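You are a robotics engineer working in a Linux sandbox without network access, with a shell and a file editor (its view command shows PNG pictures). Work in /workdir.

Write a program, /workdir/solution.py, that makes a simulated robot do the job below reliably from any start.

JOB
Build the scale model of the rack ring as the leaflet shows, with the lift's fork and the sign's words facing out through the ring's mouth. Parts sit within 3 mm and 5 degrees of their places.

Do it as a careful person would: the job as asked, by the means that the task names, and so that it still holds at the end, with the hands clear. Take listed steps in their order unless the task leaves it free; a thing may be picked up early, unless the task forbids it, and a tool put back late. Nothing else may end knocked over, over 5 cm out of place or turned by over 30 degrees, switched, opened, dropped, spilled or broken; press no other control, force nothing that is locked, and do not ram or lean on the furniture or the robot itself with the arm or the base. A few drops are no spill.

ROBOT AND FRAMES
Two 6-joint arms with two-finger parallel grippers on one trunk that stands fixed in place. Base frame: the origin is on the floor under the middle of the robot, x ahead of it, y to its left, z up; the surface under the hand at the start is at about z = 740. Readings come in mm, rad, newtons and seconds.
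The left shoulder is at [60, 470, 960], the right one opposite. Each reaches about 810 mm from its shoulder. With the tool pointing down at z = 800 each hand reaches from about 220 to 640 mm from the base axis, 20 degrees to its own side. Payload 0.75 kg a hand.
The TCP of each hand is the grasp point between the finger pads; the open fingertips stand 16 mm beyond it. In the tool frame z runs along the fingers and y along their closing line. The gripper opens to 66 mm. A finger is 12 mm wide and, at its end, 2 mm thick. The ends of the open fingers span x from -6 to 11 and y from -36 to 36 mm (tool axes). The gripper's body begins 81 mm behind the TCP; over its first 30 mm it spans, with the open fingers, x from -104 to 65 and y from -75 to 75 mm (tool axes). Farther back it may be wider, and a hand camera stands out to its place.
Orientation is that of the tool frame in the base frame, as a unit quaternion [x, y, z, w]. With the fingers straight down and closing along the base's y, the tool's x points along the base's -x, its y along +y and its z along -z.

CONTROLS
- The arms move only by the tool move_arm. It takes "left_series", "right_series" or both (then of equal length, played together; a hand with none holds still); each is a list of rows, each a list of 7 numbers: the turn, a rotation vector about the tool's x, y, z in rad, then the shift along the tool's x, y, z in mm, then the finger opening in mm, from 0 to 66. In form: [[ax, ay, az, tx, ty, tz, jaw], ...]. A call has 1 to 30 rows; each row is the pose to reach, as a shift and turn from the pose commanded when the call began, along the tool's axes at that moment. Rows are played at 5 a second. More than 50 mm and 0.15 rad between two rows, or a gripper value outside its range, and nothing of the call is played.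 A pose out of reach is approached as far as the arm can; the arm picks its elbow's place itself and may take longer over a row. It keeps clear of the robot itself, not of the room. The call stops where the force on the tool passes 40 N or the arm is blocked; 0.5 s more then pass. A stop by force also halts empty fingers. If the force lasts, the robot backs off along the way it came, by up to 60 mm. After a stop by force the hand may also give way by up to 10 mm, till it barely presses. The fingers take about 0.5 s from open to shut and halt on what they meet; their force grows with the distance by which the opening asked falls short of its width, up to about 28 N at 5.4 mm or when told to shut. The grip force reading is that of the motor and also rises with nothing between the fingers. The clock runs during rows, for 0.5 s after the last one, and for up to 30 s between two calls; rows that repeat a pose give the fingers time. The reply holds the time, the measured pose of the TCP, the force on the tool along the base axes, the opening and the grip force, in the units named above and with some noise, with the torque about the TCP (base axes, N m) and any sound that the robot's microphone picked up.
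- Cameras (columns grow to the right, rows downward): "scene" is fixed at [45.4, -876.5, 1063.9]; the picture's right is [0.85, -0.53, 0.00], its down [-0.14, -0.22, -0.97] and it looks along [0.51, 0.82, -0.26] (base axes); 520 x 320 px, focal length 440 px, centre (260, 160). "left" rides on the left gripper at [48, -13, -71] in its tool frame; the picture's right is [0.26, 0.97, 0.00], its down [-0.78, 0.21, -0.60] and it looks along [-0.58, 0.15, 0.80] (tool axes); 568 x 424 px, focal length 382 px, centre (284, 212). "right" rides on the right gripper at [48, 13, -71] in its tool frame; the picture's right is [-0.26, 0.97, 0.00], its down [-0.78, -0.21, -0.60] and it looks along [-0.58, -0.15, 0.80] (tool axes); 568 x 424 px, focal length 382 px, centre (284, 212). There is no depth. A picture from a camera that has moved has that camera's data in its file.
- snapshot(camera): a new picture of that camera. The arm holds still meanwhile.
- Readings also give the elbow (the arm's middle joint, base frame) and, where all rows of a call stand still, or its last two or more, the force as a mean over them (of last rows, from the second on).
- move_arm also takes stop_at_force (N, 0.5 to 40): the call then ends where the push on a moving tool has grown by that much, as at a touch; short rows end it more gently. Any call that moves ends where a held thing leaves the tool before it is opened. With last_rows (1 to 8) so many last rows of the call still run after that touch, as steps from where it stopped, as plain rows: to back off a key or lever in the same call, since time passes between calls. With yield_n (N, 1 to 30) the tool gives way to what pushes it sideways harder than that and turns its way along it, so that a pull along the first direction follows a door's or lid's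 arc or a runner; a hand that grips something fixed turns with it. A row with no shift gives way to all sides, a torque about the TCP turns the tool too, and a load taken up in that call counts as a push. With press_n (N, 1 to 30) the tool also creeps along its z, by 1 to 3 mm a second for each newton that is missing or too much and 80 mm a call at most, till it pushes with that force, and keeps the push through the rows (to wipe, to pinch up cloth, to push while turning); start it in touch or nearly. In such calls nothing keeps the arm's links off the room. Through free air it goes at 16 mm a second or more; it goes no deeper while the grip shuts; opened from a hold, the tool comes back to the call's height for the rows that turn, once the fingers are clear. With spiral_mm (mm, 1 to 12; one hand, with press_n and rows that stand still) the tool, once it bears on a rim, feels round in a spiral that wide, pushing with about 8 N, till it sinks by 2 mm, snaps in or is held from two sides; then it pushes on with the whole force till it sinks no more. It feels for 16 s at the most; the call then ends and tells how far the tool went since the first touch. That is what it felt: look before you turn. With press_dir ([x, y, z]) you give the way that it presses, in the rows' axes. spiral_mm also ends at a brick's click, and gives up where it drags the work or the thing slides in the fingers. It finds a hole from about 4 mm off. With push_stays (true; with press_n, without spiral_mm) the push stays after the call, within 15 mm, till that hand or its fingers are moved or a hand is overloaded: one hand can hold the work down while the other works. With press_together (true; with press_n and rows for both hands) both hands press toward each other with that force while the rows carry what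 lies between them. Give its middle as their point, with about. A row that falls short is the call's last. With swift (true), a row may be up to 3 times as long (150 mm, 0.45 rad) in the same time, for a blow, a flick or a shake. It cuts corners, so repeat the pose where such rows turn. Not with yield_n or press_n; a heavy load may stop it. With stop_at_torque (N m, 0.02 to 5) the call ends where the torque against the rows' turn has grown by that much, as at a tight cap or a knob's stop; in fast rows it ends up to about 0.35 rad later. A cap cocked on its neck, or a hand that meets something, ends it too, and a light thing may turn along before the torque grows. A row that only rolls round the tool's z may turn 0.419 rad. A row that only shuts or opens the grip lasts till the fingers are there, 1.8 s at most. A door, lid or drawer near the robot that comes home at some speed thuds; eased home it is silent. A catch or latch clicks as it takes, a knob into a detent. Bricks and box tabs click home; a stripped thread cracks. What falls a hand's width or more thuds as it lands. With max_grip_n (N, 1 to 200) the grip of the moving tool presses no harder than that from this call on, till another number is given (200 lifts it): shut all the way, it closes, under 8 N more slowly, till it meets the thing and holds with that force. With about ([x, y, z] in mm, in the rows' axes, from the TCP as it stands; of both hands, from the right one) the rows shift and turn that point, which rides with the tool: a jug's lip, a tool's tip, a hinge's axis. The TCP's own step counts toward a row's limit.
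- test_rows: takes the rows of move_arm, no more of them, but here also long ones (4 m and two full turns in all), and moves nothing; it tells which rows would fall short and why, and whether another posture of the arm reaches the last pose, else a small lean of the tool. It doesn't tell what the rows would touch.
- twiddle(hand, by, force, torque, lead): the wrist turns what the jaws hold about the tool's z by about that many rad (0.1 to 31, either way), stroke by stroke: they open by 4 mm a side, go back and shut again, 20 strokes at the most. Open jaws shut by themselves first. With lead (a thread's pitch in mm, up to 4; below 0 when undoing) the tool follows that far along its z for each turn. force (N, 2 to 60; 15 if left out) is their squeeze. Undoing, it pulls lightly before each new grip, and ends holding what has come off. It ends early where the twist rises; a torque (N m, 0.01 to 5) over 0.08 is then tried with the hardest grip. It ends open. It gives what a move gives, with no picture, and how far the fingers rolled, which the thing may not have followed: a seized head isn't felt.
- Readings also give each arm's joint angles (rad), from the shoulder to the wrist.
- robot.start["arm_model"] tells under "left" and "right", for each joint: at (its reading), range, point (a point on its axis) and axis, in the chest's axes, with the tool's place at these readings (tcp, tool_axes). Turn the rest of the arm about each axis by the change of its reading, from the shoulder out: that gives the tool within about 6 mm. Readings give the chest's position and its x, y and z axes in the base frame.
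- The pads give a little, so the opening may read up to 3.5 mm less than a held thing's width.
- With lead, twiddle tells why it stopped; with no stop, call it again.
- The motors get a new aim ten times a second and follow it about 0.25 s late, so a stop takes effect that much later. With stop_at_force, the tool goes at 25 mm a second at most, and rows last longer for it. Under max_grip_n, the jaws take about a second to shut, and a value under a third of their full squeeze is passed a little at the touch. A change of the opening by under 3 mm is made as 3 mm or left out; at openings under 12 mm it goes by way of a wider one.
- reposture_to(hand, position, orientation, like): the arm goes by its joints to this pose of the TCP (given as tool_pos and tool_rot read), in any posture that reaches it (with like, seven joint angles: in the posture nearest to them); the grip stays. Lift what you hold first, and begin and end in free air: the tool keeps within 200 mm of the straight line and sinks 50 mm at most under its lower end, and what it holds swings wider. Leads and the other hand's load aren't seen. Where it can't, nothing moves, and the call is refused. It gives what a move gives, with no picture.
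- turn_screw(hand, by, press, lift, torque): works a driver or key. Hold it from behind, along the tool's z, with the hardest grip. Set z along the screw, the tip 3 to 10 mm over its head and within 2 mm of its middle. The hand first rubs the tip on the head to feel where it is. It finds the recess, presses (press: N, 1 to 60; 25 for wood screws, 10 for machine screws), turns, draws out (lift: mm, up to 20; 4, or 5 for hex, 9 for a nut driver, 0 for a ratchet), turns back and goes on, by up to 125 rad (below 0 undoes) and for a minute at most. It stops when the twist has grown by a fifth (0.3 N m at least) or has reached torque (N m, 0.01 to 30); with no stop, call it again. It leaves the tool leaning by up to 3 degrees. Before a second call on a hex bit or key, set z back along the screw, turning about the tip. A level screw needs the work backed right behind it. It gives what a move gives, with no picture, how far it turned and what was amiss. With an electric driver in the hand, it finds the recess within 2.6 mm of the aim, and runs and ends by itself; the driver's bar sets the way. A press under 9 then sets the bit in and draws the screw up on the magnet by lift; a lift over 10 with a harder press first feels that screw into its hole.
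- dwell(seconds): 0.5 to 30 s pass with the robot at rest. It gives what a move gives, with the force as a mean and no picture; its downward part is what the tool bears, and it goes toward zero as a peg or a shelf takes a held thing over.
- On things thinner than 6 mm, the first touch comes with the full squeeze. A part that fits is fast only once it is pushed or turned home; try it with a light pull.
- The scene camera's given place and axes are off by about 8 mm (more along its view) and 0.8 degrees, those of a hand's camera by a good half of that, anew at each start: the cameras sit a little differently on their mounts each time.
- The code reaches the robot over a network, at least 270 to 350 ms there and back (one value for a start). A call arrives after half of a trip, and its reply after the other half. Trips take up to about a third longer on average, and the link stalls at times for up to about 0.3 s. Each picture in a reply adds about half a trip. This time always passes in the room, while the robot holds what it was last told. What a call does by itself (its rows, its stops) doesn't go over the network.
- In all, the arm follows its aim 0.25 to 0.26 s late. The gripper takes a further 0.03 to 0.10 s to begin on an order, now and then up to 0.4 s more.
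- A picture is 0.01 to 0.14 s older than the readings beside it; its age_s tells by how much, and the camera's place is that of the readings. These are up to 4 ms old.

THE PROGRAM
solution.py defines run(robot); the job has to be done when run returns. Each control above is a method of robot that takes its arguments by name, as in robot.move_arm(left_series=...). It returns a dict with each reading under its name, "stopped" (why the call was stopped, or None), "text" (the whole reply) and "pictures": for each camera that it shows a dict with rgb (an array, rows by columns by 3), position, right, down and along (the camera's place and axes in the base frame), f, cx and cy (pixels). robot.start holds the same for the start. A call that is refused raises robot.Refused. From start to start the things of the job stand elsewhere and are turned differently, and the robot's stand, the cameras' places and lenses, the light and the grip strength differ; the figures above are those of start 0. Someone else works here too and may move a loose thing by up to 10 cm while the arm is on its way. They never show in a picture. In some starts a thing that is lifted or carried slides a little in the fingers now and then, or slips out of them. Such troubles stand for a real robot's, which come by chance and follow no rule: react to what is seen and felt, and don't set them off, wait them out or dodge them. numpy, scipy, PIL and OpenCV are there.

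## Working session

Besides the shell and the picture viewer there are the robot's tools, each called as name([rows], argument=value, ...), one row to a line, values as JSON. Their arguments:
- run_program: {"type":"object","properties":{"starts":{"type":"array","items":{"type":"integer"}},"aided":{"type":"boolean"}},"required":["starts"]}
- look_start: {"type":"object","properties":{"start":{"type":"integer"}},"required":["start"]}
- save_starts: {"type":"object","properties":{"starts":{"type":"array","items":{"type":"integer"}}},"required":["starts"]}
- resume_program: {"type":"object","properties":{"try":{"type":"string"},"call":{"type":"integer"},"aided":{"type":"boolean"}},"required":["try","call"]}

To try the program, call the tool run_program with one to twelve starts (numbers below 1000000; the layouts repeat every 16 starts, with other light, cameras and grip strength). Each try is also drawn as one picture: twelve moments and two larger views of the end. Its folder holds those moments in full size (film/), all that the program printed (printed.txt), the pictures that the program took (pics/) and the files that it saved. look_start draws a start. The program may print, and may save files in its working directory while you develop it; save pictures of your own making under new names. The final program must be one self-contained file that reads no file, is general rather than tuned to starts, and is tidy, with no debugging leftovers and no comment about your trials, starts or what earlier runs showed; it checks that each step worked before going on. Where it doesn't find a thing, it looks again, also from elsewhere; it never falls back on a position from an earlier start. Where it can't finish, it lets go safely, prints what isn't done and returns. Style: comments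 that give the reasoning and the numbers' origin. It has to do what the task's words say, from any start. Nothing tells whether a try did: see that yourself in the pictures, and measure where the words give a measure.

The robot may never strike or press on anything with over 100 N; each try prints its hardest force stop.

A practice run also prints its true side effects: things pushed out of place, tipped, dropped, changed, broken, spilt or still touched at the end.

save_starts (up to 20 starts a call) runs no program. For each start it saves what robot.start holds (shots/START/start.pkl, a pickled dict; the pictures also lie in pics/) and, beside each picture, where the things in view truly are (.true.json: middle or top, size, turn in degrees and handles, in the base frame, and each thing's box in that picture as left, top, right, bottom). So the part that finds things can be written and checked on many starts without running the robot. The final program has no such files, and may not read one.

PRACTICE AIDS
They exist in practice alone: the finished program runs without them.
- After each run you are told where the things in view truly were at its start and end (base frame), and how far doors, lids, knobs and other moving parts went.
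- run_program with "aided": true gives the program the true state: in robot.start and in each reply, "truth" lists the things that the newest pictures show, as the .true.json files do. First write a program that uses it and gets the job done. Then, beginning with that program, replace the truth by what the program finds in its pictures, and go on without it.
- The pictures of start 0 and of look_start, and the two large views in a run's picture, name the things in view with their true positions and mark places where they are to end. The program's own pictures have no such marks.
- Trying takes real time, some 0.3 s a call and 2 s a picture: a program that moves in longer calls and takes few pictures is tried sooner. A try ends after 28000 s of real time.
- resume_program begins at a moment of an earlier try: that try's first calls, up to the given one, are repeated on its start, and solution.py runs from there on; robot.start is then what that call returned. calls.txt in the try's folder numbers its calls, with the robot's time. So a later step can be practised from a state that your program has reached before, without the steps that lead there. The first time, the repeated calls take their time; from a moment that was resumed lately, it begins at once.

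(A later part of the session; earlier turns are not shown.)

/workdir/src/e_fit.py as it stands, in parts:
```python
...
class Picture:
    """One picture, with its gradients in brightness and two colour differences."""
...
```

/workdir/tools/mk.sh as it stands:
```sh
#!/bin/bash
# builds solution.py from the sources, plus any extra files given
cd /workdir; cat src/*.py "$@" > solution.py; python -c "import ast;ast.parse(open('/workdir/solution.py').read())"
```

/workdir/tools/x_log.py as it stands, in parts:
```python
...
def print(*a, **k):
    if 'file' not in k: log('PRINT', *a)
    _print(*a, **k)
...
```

save_starts(starts=[200,201,202,203,204,205,206,207,208,209,210,211,212,213,214,215,216,217,218,219])

```text
shots/200: start.pkl, pics/000_scene.true.json, pics/000_right.true.json, pics/000_left.true.json
shots/201: start.pkl, pics/000_scene.true.json, pics/000_right.true.json, pics/000_left.true.json
shots/202: start.pkl, pics/000_scene.true.json, pics/000_right.true.json, pics/000_left.true.json
shots/203: start.pkl, pics/000_scene.true.json, pics/000_right.true.json, pics/000_left.true.json
shots/204: start.pkl, pics/000_scene.true.json, pics/000_right.true.json, pics/000_left.true.json
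shots/205: start.pkl, pics/000_scene.true.json, pics/000_right.true.json, pics/000_left.true.json
shots/206: start.pkl, pics/000_scene.true.json, pics/000_right.true.json, pics/000_left.true.json
shots/207: start.pkl, pics/000_scene.true.json, pics/000_right.true.json, pics/000_left.true.json
shots/208: start.pkl, pics/000_scene.true.json, pics/000_right.true.json, pics/000_left.true.json
shots/209: start.pkl, pics/000_scene.true.json, pics/000_right.true.json, pics/000_left.true.json
shots/210: start.pkl, pics/000_scene.true.json, pics/000_right.true.json, pics/000_left.true.json
shots/211: start.pkl, pics/000_scene.true.json, pics/000_right.true.json, pics/000_left.true.json
shots/212: start.pkl, pics/000_scene.true.json, pics/000_right.true.json, pics/000_left.true.json
shots/213: start.pkl, pics/000_scene.true.json, pics/000_right.true.json, pics/000_left.true.json
shots/214: start.pkl, pics/000_scene.true.json, pics/000_right.true.json, pics/000_left.true.json
shots/215: start.pkl, pics/000_scene.true.json, pics/000_right.true.json, pics/000_left.true.json
shots/216: start.pkl, pics/000_scene.true.json, pics/000_right.true.json, pics/000_left.true.json
shots/217: start.pkl, pics/000_scene.true.json, pics/000_right.true.json, pics/000_left.true.json
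shots/218: start.pkl, pics/000_scene.true.json, pics/000_right.true.json, pics/000_left.true.json
shots/219: start.pkl, pics/000_scene.true.json, pics/000_right.true.json, pics/000_left.true.json
```

save_starts(starts=[220,221,222,223,224,225,226,227,228,229,230,231,232,233,234,235,236,237,238,239])

```text
shots/220: start.pkl, pics/000_scene.true.json, pics/000_right.true.json, pics/000_left.true.json
shots/221: start.pkl, pics/000_scene.true.json, pics/000_right.true.json, pics/000_left.true.json
shots/222: start.pkl, pics/000_scene.true.json, pics/000_right.true.json, pics/000_left.true.json
shots/223: start.pkl, pics/000_scene.true.json, pics/000_right.true.json, pics/000_left.true.json
shots/224: start.pkl, pics/000_scene.true.json, pics/000_right.true.json, pics/000_left.true.json
shots/225: start.pkl, pics/000_scene.true.json, pics/000_right.true.json, pics/000_left.true.json
shots/226: start.pkl, pics/000_scene.true.json, pics/000_right.true.json, pics/000_left.true.json
shots/227: start.pkl, pics/000_scene.true.json, pics/000_right.true.json, pics/000_left.true.json
shots/228: start.pkl, pics/000_scene.true.json, pics/000_right.true.json, pics/000_left.true.json
shots/229: start.pkl, pics/000_scene.true.json, pics/000_right.true.json, pics/000_left.true.json
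shots/230: start.pkl, pics/000_scene.true.json, pics/000_right.true.json, pics/000_left.true.json
shots/231: start.pkl, pics/000_scene.true.json, pics/000_right.true.json, pics/000_left.true.json
shots/232: start.pkl, pics/000_scene.true.json, pics/000_right.true.json, pics/000_left.true.json
shots/233: start.pkl, pics/000_scene.true.json, pics/000_right.true.json, pics/000_left.true.json
shots/234: start.pkl, pics/000_scene.true.json, pics/000_right.true.json, pics/000_left.true.json
shots/235: start.pkl, pics/000_scene.true.json, pics/000_right.true.json, pics/000_left.true.json
shots/236: start.pkl, pics/000_scene.true.json, pics/000_right.true.json, pics/000_left.true.json
shots/237: start.pkl, pics/000_scene.true.json, pics/000_right.true.json, pics/000_left.true.json
shots/238: start.pkl, pics/000_scene.true.json, pics/000_right.true.json, pics/000_left.true.json
shots/239: start.pkl, pics/000_scene.true.json, pics/000_right.true.json, pics/000_left.true.json
```

```bash
ls /workdir/shots/200 /workdir/shots/200/pics
```

```text
/workdir/shots/200:
pics
start.pkl

/workdir/shots/200/pics:
000_left.json
000_left.png
000_left.true.json
000_right.json
000_right.png
000_right.true.json
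000_scene.json
000_scene.png
000_scene.true.json
```

save_starts(starts=[240,241,242,243,244,245,246,247,248,249,250,251,252,253,254,255,256,257,258,259])

```text
shots/240: start.pkl, pics/000_scene.true.json, pics/000_right.true.json, pics/000_left.true.json
shots/241: start.pkl, pics/000_scene.true.json, pics/000_right.true.json, pics/000_left.true.json
shots/242: start.pkl, pics/000_scene.true.json, pics/000_right.true.json, pics/000_left.true.json
shots/243: start.pkl, pics/000_scene.true.json, pics/000_right.true.json, pics/000_left.true.json
shots/244: start.pkl, pics/000_scene.true.json, pics/000_right.true.json, pics/000_left.true.json
shots/245: start.pkl, pics/000_scene.true.json, pics/000_right.true.json, pics/000_left.true.json
shots/246: start.pkl, pics/000_scene.true.json, pics/000_right.true.json, pics/000_left.true.json
shots/247: start.pkl, pics/000_scene.true.json, pics/000_right.true.json, pics/000_left.true.json
shots/248: start.pkl, pics/000_scene.true.json, pics/000_right.true.json, pics/000_left.true.json
shots/249: start.pkl, pics/000_scene.true.json, pics/000_right.true.json, pics/000_left.true.json
shots/250: start.pkl, pics/000_scene.true.json, pics/000_right.true.json, pics/000_left.true.json
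shots/251: start.pkl, pics/000_scene.true.json, pics/000_right.true.json, pics/000_left.true.json
shots/252: start.pkl, pics/000_scene.true.json, pics/000_right.true.json, pics/000_left.true.json
shots/253: start.pkl, pics/000_scene.true.json, pics/000_right.true.json, pics/000_left.true.json
shots/254: start.pkl, pics/000_scene.true.json, pics/000_right.true.json, pics/000_left.true.json
shots/255: start.pkl, pics/000_scene.true.json, pics/000_right.true.json, pics/000_left.true.json
shots/256: start.pkl, pics/000_scene.true.json, pics/000_right.true.json, pics/000_left.true.json
shots/257: start.pkl, pics/000_scene.true.json, pics/000_right.true.json, pics/000_left.true.json
shots/258: start.pkl, pics/000_scene.true.json, pics/000_right.true.json, pics/000_left.true.json
shots/259: start.pkl, pics/000_scene.true.json, pics/000_right.true.json, pics/000_left.true.json
```

save_starts(starts=[260,261,262,263,264,265,266,267,268,269,270,271,272,273,274,275,276,277,278,279])

```text
shots/260: start.pkl, pics/000_scene.true.json, pics/000_right.true.json, pics/000_left.true.json
shots/261: start.pkl, pics/000_scene.true.json, pics/000_right.true.json, pics/000_left.true.json
shots/262: start.pkl, pics/000_scene.true.json, pics/000_right.true.json, pics/000_left.true.json
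shots/263: start.pkl, pics/000_scene.true.json, pics/000_right.true.json, pics/000_left.true.json
shots/264: start.pkl, pics/000_scene.true.json, pics/000_right.true.json, pics/000_left.true.json
shots/265: start.pkl, pics/000_scene.true.json, pics/000_right.true.json, pics/000_left.true.json
shots/266: start.pkl, pics/000_scene.true.json, pics/000_right.true.json, pics/000_left.true.json
shots/267: start.pkl, pics/000_scene.true.json, pics/000_right.true.json, pics/000_left.true.json
shots/268: start.pkl, pics/000_scene.true.json, pics/000_right.true.json, pics/000_left.true.json
shots/269: start.pkl, pics/000_scene.true.json, pics/000_right.true.json, pics/000_left.true.json
shots/270: start.pkl, pics/000_scene.true.json, pics/000_right.true.json, pics/000_left.true.json
shots/271: start.pkl, pics/000_scene.true.json, pics/000_right.true.json, pics/000_left.true.json
shots/272: start.pkl, pics/000_scene.true.json, pics/000_right.true.json, pics/000_left.true.json
shots/273: start.pkl, pics/000_scene.true.json, pics/000_right.true.json, pics/000_left.true.json
shots/274: start.pkl, pics/000_scene.true.json, pics/000_right.true.json, pics/000_left.true.json
shots/275: start.pkl, pics/000_scene.true.json, pics/000_right.true.json, pics/000_left.true.json
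shots/276: start.pkl, pics/000_scene.true.json, pics/000_right.true.json, pics/000_left.true.json
shots/277: start.pkl, pics/000_scene.true.json, pics/000_right.true.json, pics/000_left.true.json
shots/278: start.pkl, pics/000_scene.true.json, pics/000_right.true.json, pics/000_left.true.json
shots/279: start.pkl, pics/000_scene.true.json, pics/000_right.true.json, pics/000_left.true.json
```

```bash
cd /workdir; export OMP_NUM_THREADS=1 OPENBLAS_NUM_THREADS=1; cat > /tmp/t110.py <<'E'
exec(open('/workdir/tools/dev.py').read())
rows=[]
srcs=[(r.split('start')[-1]+'r',r) for p in ('043','056','057','069','070','071') for r in glob.glob(f'/workdir/runs/{p}_start*')]+[(str(s),f'/workdir/shots/{s}') for s in range(200,280)]
for name,d in srcs:
    for side in('left','right'):
        rgb=cv2.imread(f'{d}/pics/000_{side}.png')[...,::-1]
        p=Picture(dict(rgb=rgb,f=382,cx=284,cy=212,right=X,down=Y,along=Z,position=Z),[])
        g=rgb.astype(np.float32).mean(2); hi=np.percentile(g,75)
        gx,gy=cv2.Sobel(g,-1,1,0)/8,cv2.Sobel(g,-1,0,1)/8; m=np.hypot(gx,gy)
        rng=cv2.dilate(g,np.ones((9,9)))-cv2.erode(g,np.ones((9,9))); strong=(rng>0.55*hi)&(m>=cv2.dilate(m,np.ones((5,5)))-1e-3)
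        sharp=np.median(m[strong]/rng[strong])
        low=rgb[340:].reshape(-1,3).astype(float); low=low[low.mean(1)<np.percentile(low.mean(1),35)].mean(0); low/=low.mean()
        rows.append((name+side[0].upper(),hi,p.glare.mean(),p.grain/hi*200,sharp,low[0]-low[2]))
names=np.array([r[0] for r in rows]); V=np.array([r[1:] for r in rows]); ran=np.array(['r' in n for n in names])
for k,(t,sg) in [(0,('dark',1)),(0,('bright',-1)),(1,('glare',-1)),(2,('grain',-1)),(3,('blur',1)),(3,('sharp',-1)),(4,('blue',1)),(4,('red',-1))]:
    o=np.argsort(sg*V[:,k]); print(t,'median %.3f'%np.median(V[:,k]),' '.join('%s:%.3g'%(names[i],V[i,k]) for i in o[:9]))
E
python /tmp/t110.py
```

```text
dark median 185.333 64rL:126 90rR:145 80rL:148 208L:150 248R:150 103rR:151 231R:151 80rR:151 226L:151
bright median 185.333 264R:235 254L:233 70rL:230 213R:229 98rR:227 263L:226 70rR:224 261R:222 266L:221
glare median 0.000 70rL:0.0919 254L:0.0739 70rR:0.0673 263L:0.0649 54rL:0.0544 213R:0.0523 261R:0.0467 266L:0.0455 264R:0.0427
grain median 1.096 256L:2.03 271L:2 202R:2 268L:1.94 79rR:1.93 221R:1.85 212R:1.82 216L:1.79 65rL:1.77
blur median 0.421 62rL:0.32 58rL:0.32 243R:0.329 221R:0.335 277L:0.336 244L:0.336 234L:0.337 269L:0.343 73rR:0.344
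sharp median 0.421 257R:0.473 49rR:0.467 50rR:0.465 216R:0.464 205R:0.463 77rR:0.462 93rR:0.461 250R:0.459 76rR:0.459
blue median 0.119 276L:-0.56 252R:-0.135 72rL:-0.0943 255R:-0.0895 254L:-0.0829 257L:-0.07 264L:-0.0686 203R:-0.0588 228L:-0.0315
red median 0.119 93rL:0.413 211R:0.387 263R:0.354 80rR:0.348 48rR:0.345 55rL:0.303 54rR:0.29 263L:0.288 207L:0.282
```

```bash
cd /workdir; tools/mk.sh tools/x_log.py; cp -r src keep/src_072; python -m pyflakes solution.py 2>/dev/null | head; grep -n "Picture(\|colours(\|take_bearing" tools/x_log.py
```

```text
(no output)
```

run_program(starts=[254,263,276,256,221,234,211,264])

```text
start 254: the program ran to its end; ended at 1614 s after 902 calls; force stops 0; side effects: none; picture: runs/076_start254/film.png
truly, at the start (base frame, mm): model board middle [522.0, -103.0, 750.0], turned -93.0 degrees; red footed rack section middle [531.0, 318.0, 800.0], turned -155.0 degrees; rack section middle [399.0, 131.0, 794.0], turned 120.0 degrees; rack section middle [520.0, 159.0, 794.0], turned -107.0 degrees; rack section middle [652.0, 232.0, 794.0], turned -90.0 degrees; green footed rack section middle [663.0, -535.0, 800.0], turned -14.0 degrees; model pedestal middle [357.0, -353.0, 753.0], turned -57.0 degrees; model lift mast middle [557.0, -330.0, 788.0], turned -90.0 degrees; model lift fork middle [723.0, -445.0, 749.0], turned -2.0 degrees; model bin middle [493.0, -315.0, 748.0], turned 3.0 degrees; model tie beam middle [487.0, -552.0, 744.0], turned -89.0 degrees; model sign middle [619.0, -330.0, 760.0], turned -90.0 degrees
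truly, at the end (base frame, mm): model board middle [522.0, -103.0, 750.0], turned -93.0 degrees; red footed rack section middle [478.0, -13.0, 812.0], turned 27.0 degrees; rack section middle [622.0, -109.0, 806.0], turned -93.0 degrees; rack section middle [567.0, -193.0, 806.0], turned -154.0 degrees; rack section middle [577.0, -19.0, 806.0], turned -34.0 degrees; green footed rack section middle [467.0, -186.0, 812.0], turned 146.0 degrees; model pedestal middle [522.0, -103.0, 765.0], turned -4.0 degrees; model lift mast middle [521.0, -102.0, 807.0], turned -94.0 degrees; model lift fork middle [499.0, -101.0, 809.0], turned -94.0 degrees; model bin middle [484.0, -101.0, 809.0], turned 86.0 degrees; model tie beam middle [443.0, -97.0, 864.0], turned -93.0 degrees; model sign middle [443.0, -97.0, 878.0], turned -93.0 degrees
The model is built.

start 263: the program ran to its end; ended at 482 s after 232 calls; force stops 0; side effects: none; picture: runs/076_start263/film.png
truly, at the start (base frame, mm): model board middle [544.0, 36.0, 750.0], turned -91.0 degrees; red footed rack section middle [402.0, 559.0, 800.0], turned 94.0 degrees; rack section middle [419.0, 308.0, 794.0], turned 144.0 degrees; rack section middle [591.0, 279.0, 794.0], turned 160.0 degrees; rack section middle [590.0, 439.0, 794.0], turned -119.0 degrees; green footed rack section middle [680.0, -369.0, 800.0], turned 104.0 degrees; model pedestal middle [578.0, -309.0, 753.0], turned -11.0 degrees; model lift mast middle [557.0, -180.0, 788.0], turned -90.0 degrees; model lift fork middle [373.0, -236.0, 749.0], turned 162.0 degrees; model bin middle [391.0, -344.0, 748.0], turned -162.0 degrees; model tie beam middle [485.0, -415.0, 744.0], turned 121.0 degrees;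 model sign middle [619.0, -180.0, 760.0], turned -90.0 degrees
truly, at the end (base frame, mm): model board middle [544.0, 36.0, 750.0], turned -91.0 degrees; red footed rack section middle [402.0, 559.0, 800.0], turned 94.0 degrees; rack section middle [419.0, 308.0, 794.0], turned 144.0 degrees; rack section middle [591.0, 279.0, 794.0], turned 160.0 degrees; rack section middle [590.0, 439.0, 794.0], turned -119.0 degrees; green footed rack section middle [680.0, -369.0, 800.0], turned 104.0 degrees; model pedestal middle [544.0, 36.0, 765.0], turned -3.0 degrees; model lift mast middle [557.0, -180.0, 788.0], turned -90.0 degrees; model lift fork middle [373.0, -236.0, 749.0], turned 162.0 degrees; model bin middle [391.0, -344.0, 748.0], turned -162.0 degrees; model tie beam middle [485.0, -415.0, 744.0], turned 121.0 degrees; model sign middle [619.0, -180.0, 760.0], turned -90.0 degrees
Trouble: the right arm was stopped: stopped in row 1 (right hand): the held thing left the tool; the commanded pose is now the measured one.
Gave up: the pedestal wasn't found. Not done: pedestal, mast, fork, bin, right, back, left, red, green, tie beam, sign.

start 276: the program ran to its end; ended at 1539 s after 792 calls; force stops 0; side effects: none; picture: runs/076_start276/film.png
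truly, at the start (base frame, mm): model board middle [432.0, -91.0, 750.0], turned -84.0 degrees; red footed rack section middle [574.0, 293.0, 800.0], turned -20.0 degrees; rack section middle [291.0, 316.0, 794.0], turned 28.0 degrees; rack section middle [408.0, 160.0, 794.0], turned -95.0 degrees; rack section middle [561.0, 129.0, 794.0], turned -20.0 degrees; green footed rack section middle [574.0, -486.0, 800.0], turned -31.0 degrees; model pedestal middle [272.0, -334.0, 753.0], turned 11.0 degrees; model lift mast middle [457.0, -330.0, 788.0], turned -90.0 degrees; model lift fork middle [580.0, -370.0, 749.0], turned 43.0 degrees; model bin middle [302.0, -402.0, 748.0], turned -11.0 degrees; model tie beam middle [453.0, -522.0, 744.0], turned -70.0 degrees; model sign middle [519.0, -330.0, 760.0], turned -90.0 degrees
truly, at the end (base frame, mm): model board middle [432.0, -91.0, 750.0], turned -84.0 degrees; red footed rack section middle [374.0, -10.0, 812.0], turned 36.0 degrees; rack section middle [473.0, 0.0, 806.0], turned -24.0 degrees; rack section middle [491.0, -172.0, 806.0], turned -144.0 degrees; rack section middle [532.0, -81.0, 806.0], turned -84.0 degrees; green footed rack section middle [392.0, -183.0, 812.0], turned 155.0 degrees; model pedestal middle [432.0, -91.0, 765.0], turned 96.0 degrees; model lift mast middle [431.0, -91.0, 807.0], turned -84.0 degrees; model lift fork middle [409.0, -93.0, 809.0], turned -84.0 degrees; model bin middle [393.0, -95.0, 809.0], turned 96.0 degrees; model tie beam middle [353.0, -98.0, 864.0], turned -84.0 degrees; model sign middle [353.0, -98.0, 878.0], turned -84.0 degrees
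The model is built.

start 256: the program ran to its end; ended at 1676 s after 900 calls; force stops 0; side effects: none; picture: runs/076_start256/film.png
truly, at the start (base frame, mm): model board middle [454.0, -16.0, 750.0], turned -177.0 degrees; red footed rack section middle [361.0, 467.0, 800.0], turned -127.0 degrees; rack section middle [359.0, 260.0, 794.0], turned -23.0 degrees; rack section middle [545.0, 402.0, 794.0], turned -11.0 degrees; rack section middle [508.0, 233.0, 794.0], turned -138.0 degrees; green footed rack section middle [610.0, -384.0, 800.0], turned 82.0 degrees; model pedestal middle [506.0, -443.0, 753.0], turned 34.0 degrees; model lift mast middle [507.0, -230.0, 788.0], turned -90.0 degrees; model lift fork middle [655.0, -236.0, 749.0], turned -9.0 degrees; model bin middle [373.0, -389.0, 748.0], turned 45.0 degrees; model tie beam middle [353.0, -275.0, 744.0], turned -161.0 degrees; model sign middle [569.0, -230.0, 760.0], turned -90.0 degrees; leaflet middle [732.0, 82.0, 873.0], turned -89.0 degrees
truly, at the end (base frame, mm): model board middle [454.0, -16.0, 750.0], turned -177.0 degrees; red footed rack section middle [538.0, 39.0, 812.0], turned -57.0 degrees; rack section middle [544.0, -61.0, 806.0], turned -116.0 degrees; rack section middle [459.0, -116.0, 806.0], turned -177.0 degrees; rack section middle [370.0, -71.0, 806.0], turned 123.0 degrees; green footed rack section middle [365.0, 30.0, 812.0], turned 64.0 degrees; model pedestal middle [454.0, -16.0, 765.0], turned 93.0 degrees; model lift mast middle [455.0, -14.0, 807.0], turned -87.0 degrees; model lift fork middle [453.0, 8.0, 809.0], turned -177.0 degrees; model bin middle [453.0, 22.0, 809.0], turned 3.0 degrees; model tie beam middle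 [450.0, 66.0, 864.0], turned 3.0 degrees; model sign middle [450.0, 66.0, 878.0], turned -177.0 degrees
The model is built.

start 221: the program ran to its end; ended at 1612 s after 835 calls; force stops 0; side effects: none; picture: runs/076_start221/film.png
truly, at the start (base frame, mm): model board middle [453.0, -13.0, 750.0], turned -95.0 degrees; red footed rack section middle [436.0, 440.0, 800.0], turned -163.0 degrees; rack section middle [302.0, 361.0, 794.0], turned 68.0 degrees; rack section middle [416.0, 271.0, 794.0], turned -97.0 degrees; rack section middle [557.0, 229.0, 794.0], turned 22.0 degrees; green footed rack section middle [640.0, -381.0, 800.0], turned -35.0 degrees; model pedestal middle [446.0, -289.0, 753.0], turned 169.0 degrees; model lift mast middle [507.0, -230.0, 788.0], turned -90.0 degrees; model lift fork middle [362.0, -205.0, 749.0], turned 111.0 degrees; model bin middle [264.0, -94.0, 748.0], turned 177.0 degrees; model tie beam middle [374.0, -418.0, 744.0], turned -88.0 degrees; model sign middle [569.0, -230.0, 760.0], turned -90.0 degrees
truly, at the end (base frame, mm): model board middle [453.0, -13.0, 750.0], turned -95.0 degrees; red footed rack section middle [410.0, 77.0, 812.0], turned 25.0 degrees; rack section middle [510.0, 69.0, 806.0], turned -34.0 degrees; rack section middle [497.0, -104.0, 806.0], turned -155.0 degrees; rack section middle [553.0, -22.0, 806.0], turned -94.0 degrees; green footed rack section middle [397.0, -96.0, 812.0], turned 145.0 degrees; model pedestal middle [454.0, -13.0, 765.0], turned 175.0 degrees; model lift mast middle [452.0, -13.0, 807.0], turned -95.0 degrees; model lift fork middle [430.0, -11.0, 809.0], turned -95.0 degrees; model bin middle [416.0, -9.0,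 809.0], turned -95.0 degrees; model tie beam middle [372.0, -6.0, 864.0], turned -94.0 degrees; model sign middle [373.0, -5.0, 878.0], turned -94.0 degrees
The model is built.

start 234: the program ran to its end; ended at 1599 s after 842 calls; force stops 0; side effects: none; picture: runs/076_start234/film.png
truly, at the start (base frame, mm): model board middle [510.0, -50.0, 750.0], turned -90.0 degrees; red footed rack section middle [394.0, 338.0, 800.0], turned -94.0 degrees; rack section middle [342.0, 188.0, 794.0], turned -31.0 degrees; rack section middle [603.0, 372.0, 794.0], turned -84.0 degrees; rack section middle [537.0, 224.0, 794.0], turned -154.0 degrees; green footed rack section middle [674.0, -399.0, 800.0], turned 44.0 degrees; model pedestal middle [353.0, -330.0, 753.0], turned 113.0 degrees; model lift mast middle [557.0, -280.0, 788.0], turned -90.0 degrees; model lift fork middle [390.0, -250.0, 749.0], turned -130.0 degrees; model bin middle [462.0, -281.0, 748.0], turned -153.0 degrees; model tie beam middle [439.0, -461.0, 744.0], turned 78.0 degrees; model sign middle [619.0, -280.0, 760.0], turned -90.0 degrees
truly, at the end (base frame, mm): model board middle [510.0, -50.0, 750.0], turned -90.0 degrees; red footed rack section middle [460.0, 37.0, 812.0], turned 30.0 degrees; rack section middle [560.0, -137.0, 806.0], turned -149.0 degrees; rack section middle [610.0, -50.0, 806.0], turned -89.0 degrees; rack section middle [560.0, 37.0, 806.0], turned -31.0 degrees; green footed rack section middle [461.0, -137.0, 812.0], turned 149.0 degrees; model pedestal middle [510.0, -50.0, 765.0], turned 90.0 degrees; model lift mast middle [508.0, -50.0, 807.0], turned -90.0 degrees; model lift fork middle [486.0, -49.0, 809.0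], turned -90.0 degrees; model bin middle [473.0, -49.0, 809.0], turned -91.0 degrees; model tie beam middle [431.0, -49.0, 864.0], turned 90.0 degrees; model sign middle [431.0, -48.0, 878.0], turned -90.0 degrees
The model is built.

start 211: the program ran to its end; ended at 1593 s after 895 calls; force stops 0; side effects: none; picture: runs/076_start211/film.png
truly, at the start (base frame, mm): model board middle [434.0, 97.0, 750.0], turned -92.0 degrees; red footed rack section middle [427.0, 435.0, 800.0], turned 72.0 degrees; rack section middle [289.0, 332.0, 794.0], turned -95.0 degrees; rack section middle [300.0, 523.0, 794.0], turned 90.0 degrees; rack section middle [565.0, 383.0, 794.0], turned -26.0 degrees; green footed rack section middle [572.0, -316.0, 800.0], turned -76.0 degrees; model pedestal middle [296.0, -383.0, 753.0], turned -138.0 degrees; model lift mast middle [457.0, -130.0, 788.0], turned -90.0 degrees; model lift fork middle [401.0, -241.0, 749.0], turned 30.0 degrees; model bin middle [584.0, -183.0, 748.0], turned -95.0 degrees; model tie beam middle [298.0, -249.0, 744.0], turned 67.0 degrees; model sign middle [519.0, -130.0, 760.0], turned -90.0 degrees
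truly, at the end (base frame, mm): model board middle [434.0, 97.0, 750.0], turned -92.0 degrees; red footed rack section middle [387.0, 185.0, 812.0], turned 28.0 degrees; rack section middle [481.0, 9.0, 806.0], turned -152.0 degrees; rack section middle [487.0, 182.0, 806.0], turned -32.0 degrees; rack section middle [534.0, 94.0, 806.0], turned -92.0 degrees; green footed rack section middle [381.0, 12.0, 812.0], turned 149.0 degrees; model pedestal middle [434.0, 97.0, 765.0], turned -1.0 degrees; model lift mast middle [433.0, 97.0, 807.0], turned -91.0 degrees; model lift fork middle [411.0, 98.0, 809.0], turned -91.0 degrees; model bin middle [395.0, 98.0, 809.0], turned -91.0 degrees; model tie beam middle [353.0, 100.0, 864.0], turned -92.0 degrees; model sign middle [353.0, 101.0, 878.0], turned -92.0 degrees
The model is built.

start 264: the program ran to its end; ended at 1576 s after 854 calls; force stops 0; side effects: none; picture: runs/076_start264/film.png
truly, at the start (base frame, mm): model board middle [487.0, -18.0, 750.0], turned -92.0 degrees; red footed rack section middle [545.0, 445.0, 800.0], turned -159.0 degrees; rack section middle [397.0, 240.0, 794.0], turned -106.0 degrees; rack section middle [546.0, 252.0, 794.0], turned -110.0 degrees; rack section middle [735.0, 231.0, 794.0], turned -93.0 degrees; green footed rack section middle [564.0, -516.0, 800.0], turned 2.0 degrees; model pedestal middle [540.0, -376.0, 753.0], turned 26.0 degrees; model lift mast middle [557.0, -230.0, 788.0], turned -90.0 degrees; model lift fork middle [383.0, -385.0, 749.0], turned -76.0 degrees; model bin middle [484.0, -275.0, 748.0], turned -5.0 degrees; model tie beam middle [674.0, -448.0, 744.0], turned 93.0 degrees; model sign middle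 [619.0, -230.0, 760.0], turned -90.0 degrees
truly, at the end (base frame, mm): model board middle [487.0, -18.0, 750.0], turned -92.0 degrees; red footed rack section middle [440.0, 70.0, 812.0], turned 27.0 degrees; rack section middle [535.0, -106.0, 806.0], turned -153.0 degrees; rack section middle [588.0, -22.0, 806.0], turned -92.0 degrees; rack section middle [541.0, 67.0, 806.0], turned -32.0 degrees; green footed rack section middle [435.0, -103.0, 812.0], turned 147.0 degrees; model pedestal middle [488.0, -18.0, 765.0], turned 88.0 degrees; model lift mast middle [486.0, -18.0, 807.0], turned -92.0 degrees; model lift fork middle [464.0, -17.0, 809.0], turned -92.0 degrees; model bin middle [451.0, -17.0, 809.0], turned 88.0 degrees; model tie beam middle [408.0, -14.0, 864.0], turned 89.0 degrees; model sign middle [408.0, -14.0, 878.0], turned -91.0 degrees
The model is built.
```

```bash
cd /workdir; grep -nE "ADVANCE|PICK|SITS|PRINT|AMISS|lowered|HEARD|STOPPED|END|SET DOWN|False" runs/076_start263/log.txt | cut -c1-220 | head -40; ls runs/076_start263 | head -80; wc -l runs/076_start263/log.txt
```

```text
45:[87 201s] ======== ADVANCE pedestal
46:[87 201s] PICK pedestal right cost 3.1 lean 45 at [ 572.74 -305.92  739.31] spot None
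87:[138 295s]   home_in depth 2.5 False creeps 12 off [ 0.06  0.14  0.32 -1.4   1.48 -0.04]
97:[150 310s] STOPPED move_arm clock: 309.6
114:[151 311s] PRINT Trouble: the right arm was stopped: stopped in row 1 (right hand): the held thing left the tool; the commanded pose is now the measured one.
147:[231 476s] PRINT Gave up: the pedestal wasn't found. Not done: pedestal, mast, fork, bin, right, back, left, red, green, tie beam, sign.
149:[232 482s] END real 406 s 63 pictures
calls.txt
cp_87_pedestal.pkl
film
film.png
log.txt
m_001.pkl
m_002.pkl
m_003.pkl
m_004.pkl
m_005.pkl
m_006.pkl
m_007.pkl
m_008.pkl
pics
printed.txt
sent.pkl
solution.py
start.pkl
149 runs/076_start263/log.txt
```

```bash
cd /workdir; cat src/l_build.py
```

```text
# ======================================================================================
# Taking parts and putting them in their places
# ======================================================================================

GRASP_GATE = (2, 2, 2, 1.2, 1.2)
SQUEEZE = 18  # N; the parts are light, and a section's lattice gives way at about 30
HELD_HARD = ("mast", "sign", "bin")  # sturdy parts that would swivel unfelt between softer fingers
# Where a part comes down on the rim time after time, its aim is shifted by so many gates' widths.
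FEELING_ROUND = ((0, 0), (0, 0), (0, 0), (0, 1.5), (0, -1.5), (1.5, 0), (-1.5, 0), (0, 3), (0, -3))


def squared(hold):
    """A thin part's hold once it hangs free, when it lies flat between the fingertips."""
    hold = shift(PINCH) @ turn(np.cross(hold[:3, 1] * np.sign(hold[1, 1]), Y)) @ shift(-PINCH) @ hold
    return hold @ shift(0, carry(inv(hold), PINCH)[1], 0)


class Builder(Planner):
    def __init__(self, robot):
        super().__init__(robot)
        self.suspects = []  # built-in things that a look has put in doubt
        self.sign_read = False

    def make_room(self, arm, poses):
        """Park the other arm if it is near these tool poses."""
        other = self.other(arm)
        if clearance(arm.side, arm.solve(poses), OPEN, [], other=self.balls(other), table=False).min() < MARGIN:
            self.park(other)

    # ---- Taking

    def pick(self, move):
        part, arm, width = move.part, move.arm, move.width
        expected, seated, views = part.T, bool(part.base), []

        def sight():
            views.append(self.look(arm))
            if self.measure(views, {part: released(part) if seated else standing(part)}, arm):
                self.lose(part)
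            if part.T is None or span(part.T @ move.grasp, expected @ move.grasp) > 25:
                raise Trouble(f"the {part.name} isn't where it was")

        start = part.T @ move.grasp @ shift(-BACK_OFF * Z)
        self.make_room(arm, np.r_[way_down(part, part.T, seated) @ move.grasp, [start]])
        self.travel(arm, arm.solve(start), width + SPARE)
        try:
            sight()
            arm.glide(shift(5 * Z) @ part.T @ move.grasp @ shift(-24 * Z), 10)
            sight()
            for grasp, width in part.ways_to_close(move.grasp, move.width, Scene(self, {}).sights(views, [part])):
                aim = shift(PINCH), part.T @ grasp @ shift(PINCH), GRASP_GATE
                arm.poise(*aim)
                if not arm.home_in(*aim, 0) and arm.misses(*aim)[2] > 2.5:  # nearer than that, it has met the table
                    raise Trouble(f"the fingers didn't get round the {part.name}")
                arm.grip([width + 6, width, width - 6, 0, 0], max_grip_n=200 if part.name in HELD_HARD else SQUEEZE)
                if max(width - 4.5, 0.7) < arm.width < width + 4:  # the pads give by up to 3.5 mm
                    break
                self.open_from(arm, part, move.grasp, move.width)
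                views.clear()
                sight()
            else:
                raise Trouble(f"the fingers didn't close on the {part.name}")
        except Trouble:
            self.let_go(arm, part, move.grasp, move.width)
            raise
        hold = inv(arm.tool()) @ part.T
        arm.hold = shift(-Y * (hold @ grasp)[1, 3]) @ hold  # the fingers have centred it
        arm.load, arm.span, arm.shaky, part.base = part, width, part.askew(move.grasp), None
        for T in way_down(part, arm.tool() @ arm.hold, seated)[-2::-1]:
            arm.glide(T @ inv(arm.hold), 9)
        if part.name == "sign":
            arm.hold, arm.shaky = squared(arm.hold), False
        self.inspect(arm, [arm], {}, TWISTED if arm.shaky else GRIPPED)

    def inspect(self, arm, cameras, doubts, hold=HELD):
        """See how the load lies in the fingers now, and where these other things are."""
        part = arm.load
        views = [self.look(camera) for camera in cameras]
        if arm.width < 0.7:
            raise Trouble(f"the {part.name} has slipped out of the hand")
        amiss = self.measure(views, {**doubts, part: hold}, arm)
        if amiss:
            self.suspects = [thing for thing in amiss if thing is not part]
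            arm.shaky |= part in amiss and part.steady
            raise Trouble("not as expected: " + ", ".join(thing.name for thing in amiss))

    def let_go(self, arm, part, grasp, width):
        arm.load = None
        if arm.jaw < width:
            self.open_from(arm, part, grasp, width)
        arm.glide(arm.tool() @ shift(-BACK_OFF * Z), 12)

    def open_from(self, arm, part, grasp, width):
        """Open the fingers, and see that a section is clear of both, or a tip would lift it by its rail.

        Where it has rocked aside, the hand is centred on it again. Where it has gone all the way with one finger,
        that pad has bitten into the thin rail. It comes off if the section is stood back and the finger pushed down."""
        upright = self.target(part) if part.base else part.T
        arm.grip([max(width - 3, 3), width + 3, width + SPARE, width + SPARE])
        for tried in range(5 * isinstance(part, Section)):
            unseen = self.measure([self.look(arm)], {part: DRAGGED}, arm)
            aside = abs(carry(inv(arm.tool()) @ part.T @ grasp, PINCH)[1])
            if unseen or aside < 2:
                break
            if aside > SPARE / 2 - 1.5 and tried < 2:
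                arm.grip([width + 3] * 2)
                arm.home_in(shift(PINCH), upright @ grasp @ shift(PINCH), GRASP_GATE, 2.5 + tried)
                arm.grip([width + SPARE] * 2)
                part.move_to(upright)
            else:
                arm.glide(part.T @ grasp, 4)

    # ---- Putting

    def seats(self, part):
        """A part's seat as the partner of each of its two tips gives it, standing as it truly does."""
        return [self.filled[name].T @ inv(seat_of(name)) @ seat_of(part.place) for name in (STEPS[part.place] * 2)[:2]]

    def target(self, part, height=0.0):
        """The upright pose, so far above its seat, in which a part's two tips are in line with its partners."""
        depth, up = min(height, part.sink), self.board.T[:3, 2]
        tips = np.array([carry(seat, tip + depth * Z) for seat, tip in zip(self.seats(part), part.tips)]) + (height - depth) * Z
        across = unit(np.cross(up, tips[1] - tips[0]))
        R = np.c_[np.cross(across, up), across, up]
        return pose(R, tips.mean(0) - R @ part.tips.mean(0))

    def partners(self, part):
        return [self.filled[name] for name in STEPS[part.place] if name != "board"]

    def post_observer(self, arm, poses, doubts):
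        """Bring the other hand's camera to where it will best show the held part against its partner."""
        part, observer = arm.load, self.other(arm)
        way = arm.solve(np.r_[poses @ inv(arm.hold), [poses[-1] @ inv(arm.hold) @ shift(-BACK_OFF * Z)]])
        for distance in ((140, 300), (300, 450)):
            Q = self.viewpoints(observer, carry(poses[-2], part.tips.mean(0)), distance, (10, 60), self.balls(arm, way), most=30)
            errors = []
            for q in Q:
                views = [View(self.arms, a, a.lens) for a in (arm, observer)]
                for view in views:
                    view.reads = {arm: arm.reading_at(way[-3]), observer: observer.reading_at(q)}
                errors.append(self.foreseen_error(part, views, {**doubts, part: GRIPPED}))
            if self.look_from(observer, Q, 12 * np.array(errors)):
                return [observer]
        return []

    def foreseen_error(self, part, views, doubts):
        """How far (mm) such views would leave the part's tips in doubt against its partner."""
        scene = Scene(self, doubts)
        sights = scene.sights(views, doubts)
        index = free_vars(sights)
        H = block_diag(*(var.info for var in index))
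        for s in sights:
            J, w = s.equations(index, 1.0, 0.6)
            H += J.T @ (w[:, None] * J)
        chain = scene.chain(part, views[0])
        tips, axes = np.repeat(carry(product(chain), part.tips), 3, 0), np.tile(np.diag([1, 1, 0.5]), (2, 1))
        L = leverage(chain, tips, axes, index) - leverage(scene.chains[self.filled[STEPS[part.place][0]]], tips, axes, index)
        return np.sqrt(np.trace(L @ np.linalg.solve(H, L.T)) / 2)

    def lower(self, arm, target):
        """Feel the load down its line, target(height), till it bears. Returns the height at which it does."""
        part, owed, wound = arm.load, 0.0, np.zeros(2)

        def standing_at():
            tips = carry(part.T, part.tips.mean(0))
            above = tips[2] - carry(target(0), part.tips.mean(0))[2]
            return above, (carry(target(above), part.tips.mean(0)) - tips)[:2]

        height, miss = standing_at()
        for _ in range(40):
            # Its partner guides it, so a small miss is one of the estimate, and one that lasts isn't fought.
            step, aside = np.clip(height, 2, 5), unit(miss) * max(norm(miss) - 0.5, 0) * (norm(wound) < 4)
            arm.slide([*aside, -step])
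            before, (height, miss) = (height, miss), standing_at()
            wound += aside - before[1] + miss
            owed = 0 if before[0] - height > max(0.5 * step, 0.7) else owed + step - before[0] + height
            if owed > np.clip(3 * height, 1.5, 2 * TOUCH) or height < -4:  # pressing on what is home only makes the hand wander
                break
        return height

    def set_down(self, move):
        part, arm, spot = move.part, move.arm, move.spot
        if spot is None:
            raise Trouble("there is nowhere to set a part down")
        poses = way_down(part, spot, False)
        self.make_room(arm, poses @ inv(arm.hold))
        self.travel(arm, arm.solve(poses[0] @ inv(arm.hold)))
        try:
            self.inspect(arm, [arm], {self.board: SURVEYED})
        except Trouble:  # a load that can't be made out is better stood down by feel than carried on
            if self.suspects or arm.width < 0.7:
                raise
        arm.glide(shift(8 * Z) @ spot @ inv(arm.hold), 10)
        self.lower(arm, lambda height: shift(height * Z) @ spot)
        part.floor, part.T = spot[2, 3], flat(*part.T[:2, 3], spot[2, 3], yaw_of(part.T))
        self.let_go(arm, part, inv(arm.hold), arm.span)

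    def insert(self, arm, alike):
        part = arm.load
        arm.hold = arm.hold @ alike
        partners = self.partners(part)
        doubts = {self.board: SURVEYED, **{partner: partner.slop for partner in partners}}
        poses = way_down(part, self.board.T @ seat_of(part.place), True)
        self.make_room(arm, poses @ inv(arm.hold))
        self.travel(arm, arm.solve(poses[0] @ inv(arm.hold)))
        self.inspect(arm, [arm], {self.board: SURVEYED})
        cameras = self.post_observer(arm, poses, doubts) + [arm]
        inspect = functools.partial(self.inspect, arm, cameras, doubts)
        inspect()
        try:
            self.mate(arm, inspect)
        except Trouble:
            if arm.width > 0.7:
                arm.glide(shift(Z * (poses[0, 2, 3] - part.T[2, 3])) @ arm.tool(), 6)
            raise
        self.filled[part.place], part.base = part, partners[0] if len(partners) == 1 else self.board
        part.move_to(part.T)
        self.suspects = partners + [part]
        self.let_go(arm, part, inv(arm.hold), arm.span)
        # The bin's tilt shows poorly, and the ring will shut it in, so it stays in doubt till seen from more sides.
        if part.name != "bin" and not self.verdict(self.suspects, [self.look(camera) for camera in cameras]):
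            self.suspects = []

    def mate(self, arm, inspect):
        """Line the load up over its partners by sight, and feel it home."""
        part, target = arm.load, functools.partial(self.target, arm.load)
        middle = shift(part.tips.mean(0))
        for offset in part.entry[1:]:
            arm.glide(target(offset[2]) @ shift(*offset[:2], 0) @ inv(arm.hold), 8)
        inspect()
        for aside in FEELING_ROUND:
            def aim():
                return arm.hold @ middle, target(part.sink) @ middle @ shift(*(aside * part.gate[3:]), 0), part.gate

            for _ in range(2):
                arm.poise(*aim())
                inspect()
                if np.abs(arm.misses(*aim())[1][:3]).max() < 1.3:
                    break
            else:
                arm.poise(*aim())
            if part.name == "bin":  # pressing on the tray would tip the mast, so it is let go just above its floor
                if arm.home_in(*aim(), 0) or arm.misses(*aim())[2] < 1:
                    return
            elif arm.home_in(*aim(), 2.5) and self.lower(arm, target) < 2.5:
                return
        raise Trouble(f"the {part.name} wouldn't go in")

    # ---- Checking

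    def sits(self, part):
        """Whether a part is home on its partners. One that has caught on something stands 4 mm or more too high."""
        seats = self.seats(part)
        misses = np.array([carry(inv(seat) @ part.T, tip) - tip for seat, tip in zip(seats, part.tips)])
        return misses[:, 2].max() < 2 and norm(misses).max() < 3 and norm(gap(part.T, seats[0])[:3]) < 4.5 * DEG

    def verdict(self, things, views):
        """Those of the built-in things that these views don't show in their places."""
        parts = [thing for thing in things if thing is not self.board]
        doubts = {self.board: SURVEYED, **{part: released(part) for part in parts}}
        return self.measure(views, doubts, views[-1].arm) or [part for part in parts if not self.sits(part)]

    def review(self, things):
        """Look at built-in things from more and more sides. Those that stay wrong are taken off the books."""
        views, middle = [], np.mean([carry(thing.T, thing.shape.centre) for thing in things], 0)
        for _ in range(3):
            for arm in [arm for arm in self.arms if not arm.load]:
                views += self.peek(arm, middle, (150, 280), (25, 70), views)
            if not views:
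                raise Trouble("the model couldn't be looked at")
            wrong = self.verdict(things, views)
            if not wrong:
                return
        parts = [part for part in wrong if part is not self.board]
        if not parts:
            self.lose(self.board)
        for part in parts[::-1]:
            if not any(part.place in STEPS.get(place, ()) for place in self.filled):
                print(f"The {part.name} isn't in its place.")
                del self.filled[part.place]

    def lose(self, thing):
        """Forget a thing's pose, and that of all that it carries. It may have been moved by 10 cm."""
        was, height = carry(thing.T, thing.shape.centre), thing.shape.corners[:, 2].max() + DECK
        thing.T = thing.base = None
        for other in self.known():
            if other.base and other.base.T is None:
                other.T, height = None, 150
        self.lost[thing] = was, keep_out(circle(100 + thing.shape.radius, 12) + was[:2], height)
        self.sign_read &= thing.name != "sign"

    def find_lost(self):
        """Search round the last known spot of each lost thing, and then ever farther."""
        for thing, (was, _) in list(self.lost.items()):
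            views = []
            for reach in (130, 170, 300, 1000):
                area = np.clip(was[[0, 0, 1, 1]] + reach * np.array([-1, 1, -1, 1]), *np.reshape(TABLE_AREA, (2, 2)).repeat(2, 0).T)
                self.sweep(views, area, 2 if reach < 200 else 4)
                self.find_in_holder(views)
                for floor in (TABLE, TABLE + DECK):
                    if thing.T is None:
                        thing.floor = floor
                        self.search([thing], views, area + thing.shape.radius * np.array([-1, 1, -1, 1]))
                if thing.T is not None:
                    del self.lost[thing]
                    break
            else:
                raise GiveUp(f"the {thing.name} wasn't found")
        for thing in self.things.values():
            if thing.base:
                thing.T = thing.base.T @ thing.seat

    # ---- The job

    def choose(self, place):
        """The next move for a place; the plain sections are alike, so it takes the one that is easiest to bring."""
        parts = [part for part in self.things.values() if isinstance(part, Part)]
        if not any(part.place == place for part in parts):
            name = "plain" if place in ("right", "back", "left") else place
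            moves = []
            for part in [part for part in parts if part.place is None and part.name.startswith(name)]:
                part.place = place
                moves.append(self.plan(part))
                part.place = None
            cheapest(moves).part.place = place
        part = next(part for part in parts if part.place == place)
        move = self.plan(part)
        if move.cost == np.inf and not self.holder_of(part):
            move = cheapest(self.clearing(part))
        if move.cost == np.inf:
            raise Trouble(f"no grasp brings the {part.name} to its place")
        return move

    def advance(self, place):
        """Make one move toward filling a place."""
        self.empty_hands(but=place)
        if place == "sign" and not self.sign_read:
            self.read_sign()
            self.sign_read = True
        move = self.choose(place)
        if not self.holder_of(move.part):
            self.pick(move)
            move = self.plan(move.part) if move.part.place == place else move
        if move.spot is not None:
            self.set_down(move)
        elif np.isfinite(move.cost):
            self.insert(move.arm, move.alike)

    def empty_hands(self, but="none"):
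        for part in [arm.load for arm in self.arms if arm.load and arm.load.place != but]:
            self.set_down(self.aside(part, self.spots(part)))

    def take_stock(self):
        """Make sure of whatever has been lost or is in doubt."""
        for arm in self.arms:
            if arm.load and arm.width < 0.7:
                self.lose(arm.load)
                arm.load = None
        self.find_lost()
        if self.suspects:
            self.review(self.suspects)
            self.suspects = []
            self.find_lost()

    def approve(self):
        """Go over the finished model once more, as later work may have disturbed earlier work."""
        for places in (("mast", "fork", "bin"), ("right", "back", "left"), ("red", "green", "tie beam", "sign")):
            self.review([self.filled[place] for place in places])
        if "sign" in self.filled and not self.read_sign():
            del self.filled["sign"]

    def missing(self):
        return [place for place in STEPS if place not in self.filled]

    def build(self):
        tries, troubles = collections.Counter(), 0
        while True:
            tries[len(self.missing())] += 1
            if max(tries.values()) > 14:
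                raise GiveUp("it took too many tries")
            try:
                self.take_stock()
                if troubles % 4 == 3:  # the hold may be what is wrong
                    self.empty_hands()
                if self.missing():
                    self.advance(self.missing()[0])
                else:
                    self.approve()
                    if not self.missing():
                        return
                troubles = 0
            except (Trouble, self.robot.Refused) as trouble:
                print(f"Trouble: {trouble}.")
                troubles += 1

    def retire(self):
        """Set down whatever is still held, and take the hands away."""
        for step in [self.empty_hands] * 3 + [functools.partial(self.park, arm) for arm in self.arms * 2]:
            try:
                step()
            except (Trouble, self.robot.Refused) as trouble:
                print(f"Trouble: {trouble}.")


def run(robot):
    builder = Builder(robot)
    try:
        builder.survey()
        builder.build()
        print("The model is built.")
    except (Trouble, GiveUp, robot.Refused) as reason:
        print(f"Gave up: {reason}. Not done: {', '.join(builder.missing()) or 'the last check'}.")
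    builder.retire()
```

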